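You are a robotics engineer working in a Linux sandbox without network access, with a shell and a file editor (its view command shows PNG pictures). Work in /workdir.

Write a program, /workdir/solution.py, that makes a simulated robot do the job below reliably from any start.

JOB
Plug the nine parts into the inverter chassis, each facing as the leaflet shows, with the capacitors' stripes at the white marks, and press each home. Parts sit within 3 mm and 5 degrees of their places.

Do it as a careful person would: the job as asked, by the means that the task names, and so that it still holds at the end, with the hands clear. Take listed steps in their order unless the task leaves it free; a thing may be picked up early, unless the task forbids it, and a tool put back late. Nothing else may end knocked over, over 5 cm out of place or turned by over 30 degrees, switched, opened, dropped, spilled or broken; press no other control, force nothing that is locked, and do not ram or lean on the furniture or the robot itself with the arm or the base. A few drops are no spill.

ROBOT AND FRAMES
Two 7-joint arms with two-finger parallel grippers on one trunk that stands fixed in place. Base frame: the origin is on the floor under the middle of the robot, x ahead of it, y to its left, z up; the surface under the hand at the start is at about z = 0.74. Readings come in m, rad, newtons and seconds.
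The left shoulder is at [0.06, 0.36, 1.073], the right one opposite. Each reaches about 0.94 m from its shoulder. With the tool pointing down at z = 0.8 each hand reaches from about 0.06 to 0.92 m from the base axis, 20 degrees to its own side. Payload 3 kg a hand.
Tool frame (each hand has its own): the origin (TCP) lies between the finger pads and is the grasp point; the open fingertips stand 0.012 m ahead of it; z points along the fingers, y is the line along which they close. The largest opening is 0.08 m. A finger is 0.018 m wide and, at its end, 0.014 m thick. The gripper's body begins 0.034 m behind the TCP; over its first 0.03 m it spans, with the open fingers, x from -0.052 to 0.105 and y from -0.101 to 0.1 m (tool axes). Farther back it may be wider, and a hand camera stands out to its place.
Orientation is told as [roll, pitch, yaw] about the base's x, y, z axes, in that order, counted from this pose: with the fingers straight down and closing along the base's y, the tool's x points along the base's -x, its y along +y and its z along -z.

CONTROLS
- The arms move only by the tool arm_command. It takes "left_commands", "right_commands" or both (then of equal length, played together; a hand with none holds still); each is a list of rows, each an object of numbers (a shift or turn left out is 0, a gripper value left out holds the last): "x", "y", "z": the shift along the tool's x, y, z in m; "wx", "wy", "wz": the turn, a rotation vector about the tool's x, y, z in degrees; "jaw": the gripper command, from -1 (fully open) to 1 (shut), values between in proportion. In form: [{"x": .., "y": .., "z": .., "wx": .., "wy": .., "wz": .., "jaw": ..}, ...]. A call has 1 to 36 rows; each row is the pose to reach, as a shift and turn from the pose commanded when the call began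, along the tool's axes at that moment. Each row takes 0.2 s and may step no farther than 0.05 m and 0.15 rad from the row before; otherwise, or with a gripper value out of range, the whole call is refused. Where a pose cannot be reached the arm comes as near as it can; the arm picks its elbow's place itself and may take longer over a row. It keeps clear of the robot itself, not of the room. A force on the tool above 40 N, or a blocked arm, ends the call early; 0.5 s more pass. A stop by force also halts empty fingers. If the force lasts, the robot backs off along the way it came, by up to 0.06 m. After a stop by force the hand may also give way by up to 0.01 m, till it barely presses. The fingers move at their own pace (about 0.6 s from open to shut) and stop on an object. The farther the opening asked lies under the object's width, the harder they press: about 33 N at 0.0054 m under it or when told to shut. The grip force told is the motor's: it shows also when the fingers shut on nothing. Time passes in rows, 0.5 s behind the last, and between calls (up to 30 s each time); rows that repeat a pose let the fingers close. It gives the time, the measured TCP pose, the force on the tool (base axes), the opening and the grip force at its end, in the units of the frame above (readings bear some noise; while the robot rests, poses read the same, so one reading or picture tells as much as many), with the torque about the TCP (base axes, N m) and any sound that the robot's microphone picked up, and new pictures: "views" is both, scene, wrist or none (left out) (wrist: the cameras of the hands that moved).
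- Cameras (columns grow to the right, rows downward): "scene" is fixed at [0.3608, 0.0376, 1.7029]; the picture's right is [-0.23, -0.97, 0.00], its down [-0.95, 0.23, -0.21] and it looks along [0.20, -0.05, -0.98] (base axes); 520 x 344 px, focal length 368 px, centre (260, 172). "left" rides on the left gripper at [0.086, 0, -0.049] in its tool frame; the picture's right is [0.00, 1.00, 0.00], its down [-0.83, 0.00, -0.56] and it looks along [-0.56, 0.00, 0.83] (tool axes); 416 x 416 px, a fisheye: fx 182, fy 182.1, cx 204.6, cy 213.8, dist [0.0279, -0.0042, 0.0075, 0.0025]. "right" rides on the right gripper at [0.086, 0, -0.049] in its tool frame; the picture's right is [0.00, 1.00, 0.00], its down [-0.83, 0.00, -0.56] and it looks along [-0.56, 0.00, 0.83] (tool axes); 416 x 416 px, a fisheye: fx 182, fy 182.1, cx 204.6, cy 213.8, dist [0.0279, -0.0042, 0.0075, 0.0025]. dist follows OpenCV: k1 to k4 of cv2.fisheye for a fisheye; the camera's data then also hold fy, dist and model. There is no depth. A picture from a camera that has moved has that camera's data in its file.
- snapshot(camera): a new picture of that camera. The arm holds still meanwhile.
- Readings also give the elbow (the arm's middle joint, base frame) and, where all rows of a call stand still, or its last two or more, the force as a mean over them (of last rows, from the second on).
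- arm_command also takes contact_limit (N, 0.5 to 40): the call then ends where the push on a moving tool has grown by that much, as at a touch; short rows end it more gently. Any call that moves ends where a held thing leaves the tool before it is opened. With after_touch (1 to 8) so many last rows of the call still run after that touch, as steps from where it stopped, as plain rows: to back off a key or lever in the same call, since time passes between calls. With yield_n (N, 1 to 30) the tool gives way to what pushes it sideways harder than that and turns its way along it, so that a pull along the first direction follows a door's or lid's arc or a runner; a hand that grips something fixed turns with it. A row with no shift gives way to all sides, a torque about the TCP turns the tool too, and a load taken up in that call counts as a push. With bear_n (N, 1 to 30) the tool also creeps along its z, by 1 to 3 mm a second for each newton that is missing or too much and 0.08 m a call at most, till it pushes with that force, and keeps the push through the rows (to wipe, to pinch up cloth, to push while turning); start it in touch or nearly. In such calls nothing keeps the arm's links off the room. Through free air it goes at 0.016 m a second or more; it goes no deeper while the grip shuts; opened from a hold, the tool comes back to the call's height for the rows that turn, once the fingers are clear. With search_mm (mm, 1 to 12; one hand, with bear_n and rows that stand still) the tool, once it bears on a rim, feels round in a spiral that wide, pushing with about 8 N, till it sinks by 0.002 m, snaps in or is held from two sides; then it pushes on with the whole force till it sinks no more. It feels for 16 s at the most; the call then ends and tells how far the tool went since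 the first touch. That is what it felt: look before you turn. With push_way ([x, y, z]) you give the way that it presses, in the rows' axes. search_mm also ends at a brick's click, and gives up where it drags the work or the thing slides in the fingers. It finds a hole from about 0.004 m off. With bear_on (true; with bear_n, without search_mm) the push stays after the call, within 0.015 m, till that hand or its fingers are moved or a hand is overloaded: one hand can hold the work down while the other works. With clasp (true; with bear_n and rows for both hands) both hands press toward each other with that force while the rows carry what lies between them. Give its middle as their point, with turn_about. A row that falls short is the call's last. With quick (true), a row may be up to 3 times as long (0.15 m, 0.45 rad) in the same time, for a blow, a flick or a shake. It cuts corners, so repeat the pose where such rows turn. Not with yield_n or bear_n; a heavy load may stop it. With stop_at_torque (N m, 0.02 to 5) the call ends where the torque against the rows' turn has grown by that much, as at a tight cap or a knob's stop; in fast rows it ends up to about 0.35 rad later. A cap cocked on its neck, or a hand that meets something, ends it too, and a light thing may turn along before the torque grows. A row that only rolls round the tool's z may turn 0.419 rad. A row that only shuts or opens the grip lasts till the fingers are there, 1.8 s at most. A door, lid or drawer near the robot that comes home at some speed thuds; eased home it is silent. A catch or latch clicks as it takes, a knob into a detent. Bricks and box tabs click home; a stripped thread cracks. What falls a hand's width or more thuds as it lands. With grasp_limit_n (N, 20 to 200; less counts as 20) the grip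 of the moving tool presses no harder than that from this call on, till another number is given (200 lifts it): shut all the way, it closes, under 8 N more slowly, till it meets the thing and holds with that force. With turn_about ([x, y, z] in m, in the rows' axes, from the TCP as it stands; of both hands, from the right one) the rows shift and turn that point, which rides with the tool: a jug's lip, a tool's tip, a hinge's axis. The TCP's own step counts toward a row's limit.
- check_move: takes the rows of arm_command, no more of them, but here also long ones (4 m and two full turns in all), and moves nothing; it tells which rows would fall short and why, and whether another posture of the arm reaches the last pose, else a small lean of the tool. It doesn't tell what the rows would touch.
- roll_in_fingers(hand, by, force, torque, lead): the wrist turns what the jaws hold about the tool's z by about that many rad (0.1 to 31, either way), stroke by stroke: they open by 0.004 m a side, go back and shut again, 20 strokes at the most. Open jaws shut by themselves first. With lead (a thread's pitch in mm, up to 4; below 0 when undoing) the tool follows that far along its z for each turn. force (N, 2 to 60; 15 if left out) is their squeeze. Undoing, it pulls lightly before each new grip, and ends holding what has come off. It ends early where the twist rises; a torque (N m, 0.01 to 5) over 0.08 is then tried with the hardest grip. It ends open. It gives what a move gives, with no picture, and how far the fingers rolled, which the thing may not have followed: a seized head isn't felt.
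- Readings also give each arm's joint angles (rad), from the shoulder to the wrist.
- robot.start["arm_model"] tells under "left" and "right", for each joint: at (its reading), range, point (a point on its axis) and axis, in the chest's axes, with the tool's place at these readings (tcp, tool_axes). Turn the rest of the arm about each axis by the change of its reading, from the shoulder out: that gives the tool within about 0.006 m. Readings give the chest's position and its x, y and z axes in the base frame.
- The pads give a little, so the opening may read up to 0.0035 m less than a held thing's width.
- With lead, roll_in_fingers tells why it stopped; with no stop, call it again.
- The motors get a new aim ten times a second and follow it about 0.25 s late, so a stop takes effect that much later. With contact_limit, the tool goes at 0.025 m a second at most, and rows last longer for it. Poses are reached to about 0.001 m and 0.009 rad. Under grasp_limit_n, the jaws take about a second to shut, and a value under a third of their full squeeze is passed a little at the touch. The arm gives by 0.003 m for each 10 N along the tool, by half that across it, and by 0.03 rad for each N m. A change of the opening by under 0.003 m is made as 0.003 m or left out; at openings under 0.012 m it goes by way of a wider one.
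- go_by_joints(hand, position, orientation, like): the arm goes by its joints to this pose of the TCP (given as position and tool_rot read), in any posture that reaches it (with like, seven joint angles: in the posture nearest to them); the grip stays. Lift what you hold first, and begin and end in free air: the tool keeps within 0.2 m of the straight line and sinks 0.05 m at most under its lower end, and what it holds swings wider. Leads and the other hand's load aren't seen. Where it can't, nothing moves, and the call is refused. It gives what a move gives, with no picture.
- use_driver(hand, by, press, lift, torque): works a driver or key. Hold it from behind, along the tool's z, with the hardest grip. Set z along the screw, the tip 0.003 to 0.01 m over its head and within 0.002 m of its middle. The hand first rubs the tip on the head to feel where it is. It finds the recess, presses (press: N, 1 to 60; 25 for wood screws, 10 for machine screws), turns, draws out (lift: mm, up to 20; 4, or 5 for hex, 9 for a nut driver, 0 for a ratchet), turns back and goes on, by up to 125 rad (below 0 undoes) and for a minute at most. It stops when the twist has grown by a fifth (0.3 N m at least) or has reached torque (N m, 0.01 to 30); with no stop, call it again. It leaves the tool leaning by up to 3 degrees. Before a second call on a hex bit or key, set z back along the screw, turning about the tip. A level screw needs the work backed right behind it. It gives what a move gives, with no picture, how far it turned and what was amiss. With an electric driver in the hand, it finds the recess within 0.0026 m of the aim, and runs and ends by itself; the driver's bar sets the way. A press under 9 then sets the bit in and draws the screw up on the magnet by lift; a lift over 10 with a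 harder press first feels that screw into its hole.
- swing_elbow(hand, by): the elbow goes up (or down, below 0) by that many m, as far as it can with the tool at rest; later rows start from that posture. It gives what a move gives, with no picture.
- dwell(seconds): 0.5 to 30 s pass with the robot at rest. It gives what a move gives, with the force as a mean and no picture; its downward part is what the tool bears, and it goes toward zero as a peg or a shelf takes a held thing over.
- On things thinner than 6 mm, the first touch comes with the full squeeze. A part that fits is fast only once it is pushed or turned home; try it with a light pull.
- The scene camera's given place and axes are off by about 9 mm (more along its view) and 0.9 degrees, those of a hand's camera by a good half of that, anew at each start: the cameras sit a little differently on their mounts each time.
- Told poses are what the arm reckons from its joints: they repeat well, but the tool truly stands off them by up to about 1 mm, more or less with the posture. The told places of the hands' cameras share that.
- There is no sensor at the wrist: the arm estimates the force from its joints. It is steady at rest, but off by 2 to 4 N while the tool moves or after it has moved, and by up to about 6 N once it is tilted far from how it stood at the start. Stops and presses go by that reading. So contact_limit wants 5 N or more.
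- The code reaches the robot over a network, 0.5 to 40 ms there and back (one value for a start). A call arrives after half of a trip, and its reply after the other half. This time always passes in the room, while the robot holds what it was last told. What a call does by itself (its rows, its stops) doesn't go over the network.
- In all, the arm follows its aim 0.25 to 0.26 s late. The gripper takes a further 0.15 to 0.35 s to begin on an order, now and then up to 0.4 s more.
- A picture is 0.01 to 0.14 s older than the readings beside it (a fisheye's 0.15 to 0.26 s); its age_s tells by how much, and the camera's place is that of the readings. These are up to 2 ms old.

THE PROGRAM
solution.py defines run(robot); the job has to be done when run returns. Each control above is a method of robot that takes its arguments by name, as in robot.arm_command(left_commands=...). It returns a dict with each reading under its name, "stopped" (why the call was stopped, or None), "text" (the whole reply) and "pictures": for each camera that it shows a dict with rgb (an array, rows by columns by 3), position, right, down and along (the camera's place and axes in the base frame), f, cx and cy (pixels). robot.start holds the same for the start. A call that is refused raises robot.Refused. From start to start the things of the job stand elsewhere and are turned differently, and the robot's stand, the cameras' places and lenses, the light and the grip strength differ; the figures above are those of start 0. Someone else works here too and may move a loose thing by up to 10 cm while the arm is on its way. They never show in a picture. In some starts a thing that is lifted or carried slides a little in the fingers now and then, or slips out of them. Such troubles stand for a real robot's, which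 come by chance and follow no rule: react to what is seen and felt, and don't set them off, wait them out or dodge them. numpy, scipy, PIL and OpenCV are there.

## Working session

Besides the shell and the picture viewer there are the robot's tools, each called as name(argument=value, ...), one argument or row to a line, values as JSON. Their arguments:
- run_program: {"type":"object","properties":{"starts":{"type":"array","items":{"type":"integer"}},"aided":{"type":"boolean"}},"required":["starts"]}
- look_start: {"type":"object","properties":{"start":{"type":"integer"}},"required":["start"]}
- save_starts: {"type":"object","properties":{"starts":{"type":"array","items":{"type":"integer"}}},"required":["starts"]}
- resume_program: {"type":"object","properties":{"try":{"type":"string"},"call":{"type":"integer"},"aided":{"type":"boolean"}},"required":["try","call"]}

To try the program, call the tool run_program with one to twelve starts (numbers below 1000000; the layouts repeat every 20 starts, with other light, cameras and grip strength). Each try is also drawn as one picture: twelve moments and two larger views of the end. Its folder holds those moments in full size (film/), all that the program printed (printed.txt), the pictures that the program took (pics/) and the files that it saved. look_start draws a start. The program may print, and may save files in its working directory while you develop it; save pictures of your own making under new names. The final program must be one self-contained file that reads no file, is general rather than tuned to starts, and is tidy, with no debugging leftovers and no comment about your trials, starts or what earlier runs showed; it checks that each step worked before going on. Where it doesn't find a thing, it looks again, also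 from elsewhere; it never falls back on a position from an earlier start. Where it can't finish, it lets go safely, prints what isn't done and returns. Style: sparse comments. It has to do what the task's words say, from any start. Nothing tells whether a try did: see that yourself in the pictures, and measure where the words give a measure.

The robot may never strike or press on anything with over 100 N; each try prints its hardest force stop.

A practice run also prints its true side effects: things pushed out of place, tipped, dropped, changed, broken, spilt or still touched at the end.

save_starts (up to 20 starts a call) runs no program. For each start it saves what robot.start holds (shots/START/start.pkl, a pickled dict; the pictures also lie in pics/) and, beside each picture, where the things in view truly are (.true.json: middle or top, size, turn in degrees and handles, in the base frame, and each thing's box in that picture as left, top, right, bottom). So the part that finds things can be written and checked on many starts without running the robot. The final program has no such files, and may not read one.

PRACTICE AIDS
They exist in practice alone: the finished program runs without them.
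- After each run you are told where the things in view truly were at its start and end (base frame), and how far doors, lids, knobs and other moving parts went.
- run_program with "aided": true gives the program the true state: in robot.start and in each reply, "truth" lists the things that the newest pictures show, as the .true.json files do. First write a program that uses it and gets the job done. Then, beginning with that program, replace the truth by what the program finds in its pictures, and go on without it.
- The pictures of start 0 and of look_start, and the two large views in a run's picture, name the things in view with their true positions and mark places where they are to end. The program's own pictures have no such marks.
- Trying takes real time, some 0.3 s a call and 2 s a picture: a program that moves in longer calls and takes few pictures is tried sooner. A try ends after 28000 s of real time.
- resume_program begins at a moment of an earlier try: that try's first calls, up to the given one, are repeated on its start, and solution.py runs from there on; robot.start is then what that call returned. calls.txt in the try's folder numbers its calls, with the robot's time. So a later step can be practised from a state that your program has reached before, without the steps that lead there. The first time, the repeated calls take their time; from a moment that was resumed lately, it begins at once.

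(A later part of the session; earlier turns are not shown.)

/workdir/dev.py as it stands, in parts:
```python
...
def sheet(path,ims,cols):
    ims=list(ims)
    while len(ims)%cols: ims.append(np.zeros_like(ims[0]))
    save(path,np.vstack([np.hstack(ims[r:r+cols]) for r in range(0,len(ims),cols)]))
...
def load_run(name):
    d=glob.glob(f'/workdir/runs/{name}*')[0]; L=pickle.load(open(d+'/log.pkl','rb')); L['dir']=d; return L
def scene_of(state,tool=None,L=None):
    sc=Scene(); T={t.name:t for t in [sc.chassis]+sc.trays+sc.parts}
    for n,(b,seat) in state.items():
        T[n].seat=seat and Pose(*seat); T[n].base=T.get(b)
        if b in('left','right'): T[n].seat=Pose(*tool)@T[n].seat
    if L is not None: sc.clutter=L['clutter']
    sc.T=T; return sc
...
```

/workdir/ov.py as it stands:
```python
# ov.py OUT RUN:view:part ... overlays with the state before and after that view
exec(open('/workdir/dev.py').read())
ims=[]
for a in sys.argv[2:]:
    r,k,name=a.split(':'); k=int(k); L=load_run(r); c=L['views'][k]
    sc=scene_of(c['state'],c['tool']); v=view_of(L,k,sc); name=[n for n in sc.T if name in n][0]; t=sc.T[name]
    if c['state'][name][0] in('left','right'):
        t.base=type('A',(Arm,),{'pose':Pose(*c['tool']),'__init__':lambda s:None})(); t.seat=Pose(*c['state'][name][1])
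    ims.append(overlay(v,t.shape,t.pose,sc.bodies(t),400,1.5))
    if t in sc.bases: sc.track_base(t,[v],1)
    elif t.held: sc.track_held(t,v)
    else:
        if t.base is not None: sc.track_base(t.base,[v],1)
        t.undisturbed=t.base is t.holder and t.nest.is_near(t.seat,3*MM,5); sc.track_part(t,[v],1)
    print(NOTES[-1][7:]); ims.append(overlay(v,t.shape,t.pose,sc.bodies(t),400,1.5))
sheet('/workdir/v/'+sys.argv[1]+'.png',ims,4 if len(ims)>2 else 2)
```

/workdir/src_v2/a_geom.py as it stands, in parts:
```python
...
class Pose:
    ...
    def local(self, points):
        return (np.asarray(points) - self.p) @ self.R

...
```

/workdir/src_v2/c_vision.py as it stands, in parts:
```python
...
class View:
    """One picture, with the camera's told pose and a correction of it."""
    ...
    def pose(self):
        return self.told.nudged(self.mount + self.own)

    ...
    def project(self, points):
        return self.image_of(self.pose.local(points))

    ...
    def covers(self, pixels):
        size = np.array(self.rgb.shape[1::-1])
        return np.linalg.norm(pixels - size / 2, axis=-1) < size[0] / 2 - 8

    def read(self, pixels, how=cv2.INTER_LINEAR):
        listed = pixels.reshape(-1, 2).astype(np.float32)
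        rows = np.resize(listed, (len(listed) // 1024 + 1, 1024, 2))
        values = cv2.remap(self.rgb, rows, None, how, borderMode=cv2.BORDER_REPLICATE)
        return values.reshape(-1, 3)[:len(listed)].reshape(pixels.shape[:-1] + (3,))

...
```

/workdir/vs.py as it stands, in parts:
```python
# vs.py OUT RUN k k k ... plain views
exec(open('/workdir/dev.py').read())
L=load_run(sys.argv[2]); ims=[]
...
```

View /workdir/v/a.png

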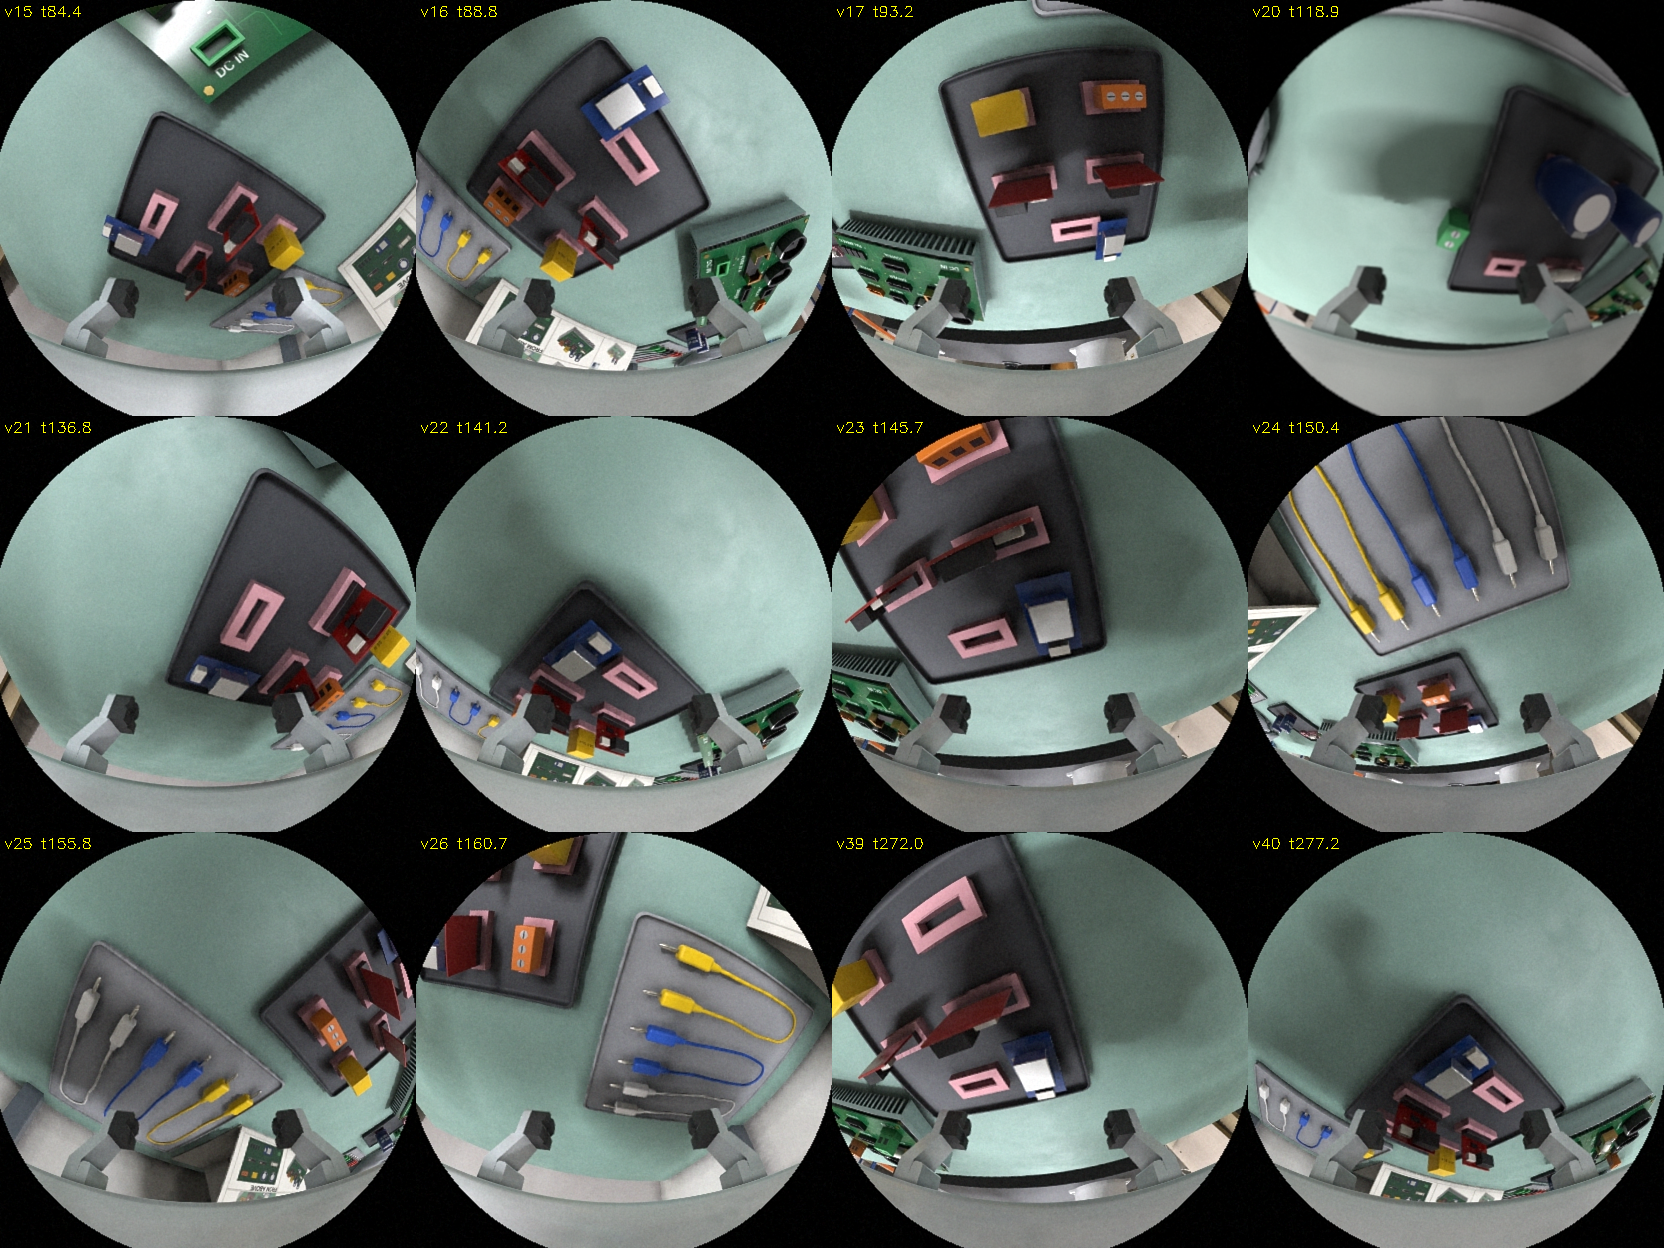

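```bash
cd /workdir && grep -E "v4[2-9] |v50 " runs/015_start42/notes.txt | cut -c8-190; echo; grep -E "v3[6-9] " runs/015_start49/notes.txt | cut -c8-190; echo; grep -E "v(48|49|50|51) " runs/015_start54/notes.txt | cut -c8-190; echo;  grep -E "v(30|31|32|46|47|48|49) " runs/015_start50/notes.txt | cut -c8-190; OMP_NUM_THREADS=1 python3 ov.py a "015_start42:43:second driver" "015_start49:37:first driver" "015_start54:49:second driver" 015_start50:31:orange 015_start47:25:fuse "015_start47:36:first driver"
```

```text
v42 track module tray 0.67 1.00 [-0.9 0.2 1.1 | 0.15 -0.10 -0.07] 
v42 track second driver card 0.77 0.34 [0.2 -0.3 -0.0 | -0.21 -0.05 0.07] 
v42 grip 10.30 [0.1 -0.1 0.4 | 0.29 0.13 -0.29] [0.0, 0.0, 0.5]
v43 track chassis 0.56 0.56 [-0.3 0.2 0.5 | -0.03 -0.08 -0.15] 
v43 held second driver card 0.51 [0.9 -0.4 4.5 | 0.24 -1.16 0.10] 0.48 [-0.5 -0.6 -0.3 | 0.08 0.20 -0.04] [0.48, 0.41, 0.51, 0.49, 0.35, 0.32]
v44 track chassis 0.58 0.58 [-0.2 -0.0 1.0 | -0.02 -0.03 0.11] 
v44 held second driver card 0.60 [0.2 -0.0 0.1 | 0.14 -0.08 0.06] 0.60 [0.2 -0.0 0.1 | 0.14 -0.08 0.06] [0.6, 0.52, 0.33, 0.34, 0.32, 0.52]
v44 press 30 311.60 snap [-1.1, -1.0, 1.8] stopped in row 6 (right hand): it sank and bears again, or is held from two sides; the commanded pose is now the measured one
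v44 plug second driver card True [0.4 0.2 0.3 | -0.51 -0.08 0.25]
v45 track chassis 0.59 0.46 [-0.2 0.3 0.8 | -0.04 -0.04 -0.04] 
v45 track second driver card 0.45 0.94 [-1.1 2.2 -0.1 | -1.64 0.59 -0.19] other
v45 TROUBLE second driver card the second driver card isn't where it was
v48 track chassis 0.71 0.78 [0.4 -0.4 0.8 | 0.04 0.02 0.13] 
v48 track module tray 0.71 1.00 [1.6 -0.0 1.2 | 0.04 0.06 -0.00] 
v48 track second driver card 0.69 0.98 [0.1 -0.1 0.6 | -4.25 -0.17 0.20] 
v48 plan second driver card right 2.74 [-0.002, -0.0006, 0.042] 4.22 0.04 10.90 20.90 chassis [0.6376, -0.0802, 0.7821] 0.04
v48 check 9 every row is in reach
v49 track chassis 0.62 0.45 [-0.1 0.4 1.2 | -0.05 -0.07 -0.19] 
v49 track second driver card 0.63 0.92 [-0.1 -0.3 0.2 | -0.44 0.06 0.46] 
v49 grip 10.30 [0.2 -0.3 -0.1 | -0.07 0.24 0.22] [-0.9, -0.6, 0.6]
v49 press 30 364.40 None [8.5, 0.7, 2.0] None
v50 track chassis 0.54 0.53 [0.4 -1.4 0.3 | -0.02 -0.01 -0.57] 
v50 track second driver card 0.59 0.92 [0.1 0.0 0.3 | 0.84 -0.19 0.82] 
v50 plan relay right 1.40 [0.0, 0.0, 0.034] 0.07 0.02 21.60 31.60 chassis [0.6912, -0.0485, 0.7817] 0.02
v50 check 5 every row is in reach

v36 track module tray 0.81 1.00 [-0.2 0.3 0.8 | 0.03 -0.13 -0.33] 
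v36 track first driver card 0.82 0.58 [-0.1 -0.1 0.0 | -0.19 0.05 -0.01] 
v36 grip 10.20 [0.2 0.1 -0.6 | 0.04 -0.07 0.05] [-1.0, 2.3, -0.7]
v37 track chassis 0.79 0.86 [0.1 -0.5 0.3 | 0.02 -0.10 0.01] 
v37 held first driver card 0.56 [0.6 -0.6 4.4 | -0.07 -0.64 0.05] 0.46 [-1.0 -0.6 -0.4 | -0.03 0.95 -0.13] [0.46, 0.55, 0.56, 0.55, 0.47, 0.45]
v38 track chassis 0.80 0.83 [0.1 -0.1 0.0 | -0.01 -0.07 0.00] 
v38 held first driver card 0.68 [0.2 0.3 0.2 | 0.26 -0.12 0.14] 0.68 [0.2 0.3 0.2 | 0.26 -0.12 0.14] [0.68, 0.61, 0.4, 0.35, 0.43, 0.34]
v38 press 30 293.10 snap [-0.8, 2.1, 2.8] stopped in row 6 (right hand): it sank and bears again, or is held from two sides; the commanded pose is now the measured one
v38 plug first driver card True [-0.3 0.0 0.5 | 0.60 -0.15 -0.04]
v39 track chassis 0.81 0.81 [-0.0 0.2 -0.0 | -0.03 -0.12 -0.01] 
v39 track first driver card 0.84 0.93 [0.1 -0.1 0.3 | 0.57 -0.05 -0.20] 
v39 plan second driver card right 2.66 [-0.002, -0.0006, 0.042] 0.13 0.13 10.90 20.90 chassis [0.5118, 0.0686, 0.7815] 0.13
v39 check 9 every row is in reach

v48 track module tray 0.88 1.00 [-0.6 0.1 0.9 | 0.05 -0.02 -0.09] 
v48 track second driver card 0.70 0.38 [-0.1 0.1 0.0 | 0.00 -0.06 0.06] 
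v48 grip 10.50 [0.6 -0.1 0.4 | -0.35 0.09 -0.00] [-0.8, -0.2, 0.7]
v49 track chassis 0.77 0.79 [-0.2 0.1 0.2 | -0.04 0.09 -0.07] 
v49 held second driver card 0.65 [0.6 0.2 4.6 | -0.05 -0.18 -0.04] 0.50 [-0.9 0.4 0.5 | 0.01 1.41 0.01] [0.5, 0.51, 0.65, 0.63, 0.46, 0.38]
v50 track chassis 0.80 0.81 [0.2 -0.2 0.1 | 0.03 0.07 0.01] 
v50 held second driver card 0.72 [0.0 -0.3 -0.4 | -0.04 -0.02 -0.07] 0.72 [0.0 -0.3 -0.4 | -0.04 -0.02 -0.07] [0.72, 0.56, 0.47, 0.4, 0.5, 0.47]
v50 press 30 376.30 snap [-1.2, -1.5, 0.9] stopped in row 6 (right hand): it sank and bears again, or is held from two sides; the commanded pose is now the measured one
v50 plug second driver card True [1.2 -0.7 0.2 | 0.17 -0.87 0.04]
v51 track chassis 0.79 0.80 [0.1 -0.1 0.2 | 0.01 0.10 0.03] 
v51 track second driver card 0.82 0.88 [0.1 -0.1 0.2 | 0.58 0.39 0.16] 
v51 plan relay right 1.27 [0.0, 0.0, 0.034] 0.06 0.10 28.50 38.50 chassis [0.5036, -0.0096, 0.7816] 0.10
v51 check 12 every row is in reach

v30 track module tray 0.67 1.00 [0.1 -0.7 0.4 | 0.03 -0.02 0.16] 
v30 track orange terminal block 0.74 0.94 [0.1 0.7 -0.0 | 0.05 -0.01 0.05] 
v30 grip 32.00 [0.1 -0.5 0.2 | -0.09 -0.18 0.02] [0.4, -1.6, -0.1]
v31 track chassis 0.81 0.86 [0.8 -0.2 0.4 | -0.08 0.02 0.16] 
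v31 held orange terminal block 0.71 [-0.6 -0.1 3.5 | -0.17 1.13 0.02] 0.39 [-0.2 -0.0 0.2 | 0.04 1.05 -0.03] [0.39, 0.71, 0.69, 0.33, 0.71, 0.18]
v32 track chassis 0.82 0.82 [0.1 0.0 0.5 | -0.05 0.00 -0.01] 
v32 held orange terminal block 0.81 [0.7 -0.0 -0.3 | 0.02 -3.11 0.05] 0.81 [0.7 -0.0 -0.3 | 0.02 -3.11 0.05] [0.81, 0.73, 0.3, 0.31, 0.73, 0.33]
v32 press 30 214.50 snap [-0.7, -1.3, 1.2] stopped in row 6 (left hand): it sank and bears again, or is held from two sides; the commanded pose is now the measured one
v32 plug orange terminal block True [-0.1 -0.1 0.2 | 0.04 0.09 0.11]
v46 track capacitor tray 0.83 1.00 [0.3 -3.4 -0.9 | 0.12 0.11 -0.11] other
v46 track first capacitor 0.88 0.99 [1.2 1.8 0.0 | -0.22 0.35 0.01] 
v46 grip 34.20 [0.2 -0.3 -0.2 | 0.08 0.05 0.15] [0.2, -0.8, 1.5]
v47 track chassis 0.70 0.85 [0.4 0.7 -0.1 | 0.01 0.05 0.52] 
v47 held first capacitor 0.81 [0.3 0.3 -0.5 | 0.16 -0.52 -0.13] 0.81 [0.3 0.3 -0.5 | 0.16 -0.52 -0.13] [0.81, 0.45, 0.22, 0.11, 0.65, 0.36]
v47 press 30 349.80 None [-0.5, -1.8, 0.8] stopped in row 6 (left hand): it sank and bears again, or is held from two sides; the commanded pose is now the measured one
v47 plug first capacitor False [-0.9 0.0 3.7 | -0.90 -0.80 0.17]
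v48 track chassis 0.69 0.88 [-0.5 -0.8 -0.0 | 0.02 0.04 -0.22] 
v48 held first capacitor 0.80 [1.1 -0.0 -1.0 | 0.10 -3.02 0.18] 0.80 [1.1 -0.0 -1.0 | 0.10 -3.02 0.18] [0.8, 0.45, 0.17, 0.15, 0.73, 0.49]
v48 press 30 357.30 snap [-1.5, -0.2, 1.7] stopped in row 6 (left hand): it sank and bears again, or is held from two sides; the commanded pose is now the measured one
v48 plug first capacitor True [0.2 0.3 0.0 | 0.11 0.71 -0.07]
v49 track chassis 0.72 0.91 [0.1 0.2 -0.2 | -0.02 0.05 -0.08] 
v49 track first capacitor 0.87 0.98 [-0.1 0.2 0.2 | 0.39 0.29 0.16] 
v49 plan second capacitor left 2.03 [0.0, 0.0, 0.043] 0.17 0.05 34.60 44.60 chassis [0.56, 0.1928, 0.7812] 0.05
v49 check 10 every row is in reach
v-1 held second driver card 0.51 [1.0 -0.4 4.5 | 0.24 -1.02 0.07] 0.47 [-0.5 -0.5 -0.3 | 0.04 0.17 -0.08] [0.47, 0.41, 0.51, 0.48, 0.35, 0.32]
v-1 held first driver card 0.60 [0.8 -0.8 4.3 | -0.12 -0.87 -0.05] 0.46 [-1.0 -0.6 -0.4 | -0.02 0.95 -0.13] [0.46, 0.57, 0.6, 0.5, 0.39, 0.47]
v-1 held second driver card 0.65 [0.6 0.2 4.6 | -0.05 -0.18 -0.04] 0.50 [-0.9 0.4 0.5 | 0.01 1.41 0.01] [0.5, 0.51, 0.65, 0.63, 0.46, 0.39]
v-1 held orange terminal block 0.71 [-0.6 -0.1 3.5 | -0.15 1.14 0.03] 0.39 [-0.2 -0.0 0.2 | 0.04 1.05 -0.03] [0.39, 0.71, 0.71, 0.31, 0.7, 0.25]
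v-1 held fuse 0.36 [-0.4 0.4 -0.3 | 0.00 -1.37 0.09] 0.36 [-0.4 0.4 -0.3 | 0.00 -1.37 0.09] [0.36, 0.27, 0.05, 0.34, 0.24, 0.12]
v-1 track first driver card 0.55 0.50 [-0.8 -0.2 -0.1 | -0.31 -0.06 -0.01] 
```

View /workdir/v/a.png

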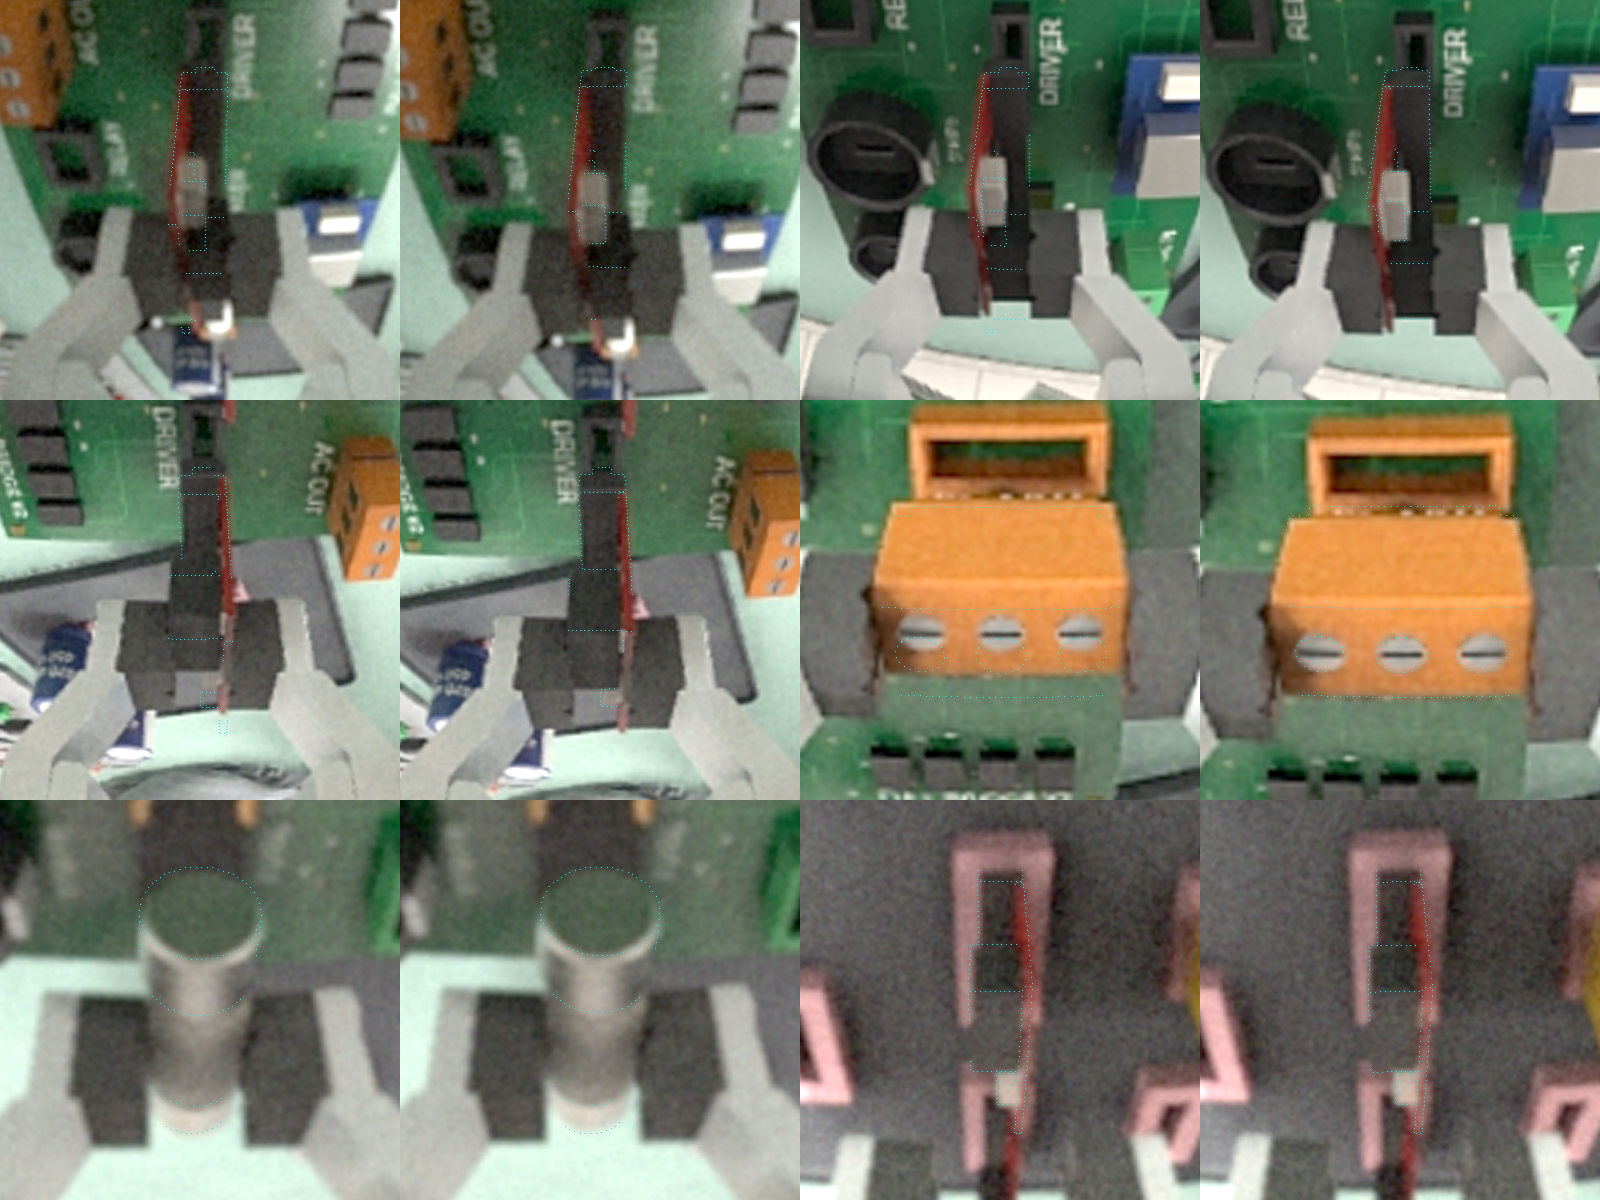

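```bash
cd /workdir && cat > crops.py <<'E'
exec(open('/workdir/dev.py').read())
name=sys.argv[2]; out=[]
for r in sys.argv[3:]:
    L=load_run(r)
    for k,c in enumerate(L['views']):
        st=c['state']
        if st[name][1] is None or (st[name][0] in st and st[st[name][0]][1] is None) or k<18: continue
        sc=scene_of(st,c['tool']); t=sc.T[name]; v=View(c,L['mounts'][c['side']].copy(),None)
        loc=t.pose.local(v.pose.p)-t.shape.centre; d=np.linalg.norm(loc); px=v.project(t.centre)
        if d<0.15 and v.covers(px) and np.linalg.norm(px-208)<150 and px[1]<300:
            h=182*t.shape.radius/d*1.1; s=130/h; M=np.array([[s,0,130-s*px[0]],[0,s,130-s*px[1]]])
            im=cv2.warpAffine(np.array(c['rgb']),M,(260,260),flags=cv2.INTER_CUBIC); az=np.degrees(np.arctan2(loc[1],loc[0]))
            cv2.putText(im,f"{r[-2:]}:{k} az{az:.0f} el{np.degrees(np.arcsin(loc[2]/d)):.0f}",(2,14),0,.45,(0,255,255),1); out.append((az,d,im))
out.sort(key=lambda o:o[0]); print(len(out)); pick=[out[int(i)] for i in np.linspace(0,len(out)-1,min(len(out),18))]
sheet('/workdir/v/'+sys.argv[1]+'.png',[o[2] for o in pick],6)
E
python3 crops.py a relay 015_start54 015_start49 015_start50 015_start56 015_start40 014_start43; python3 crops.py b fuse 015_start54 015_start49 015_start50 015_start56 015_start40 014_start43
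```

```text
30
66
```

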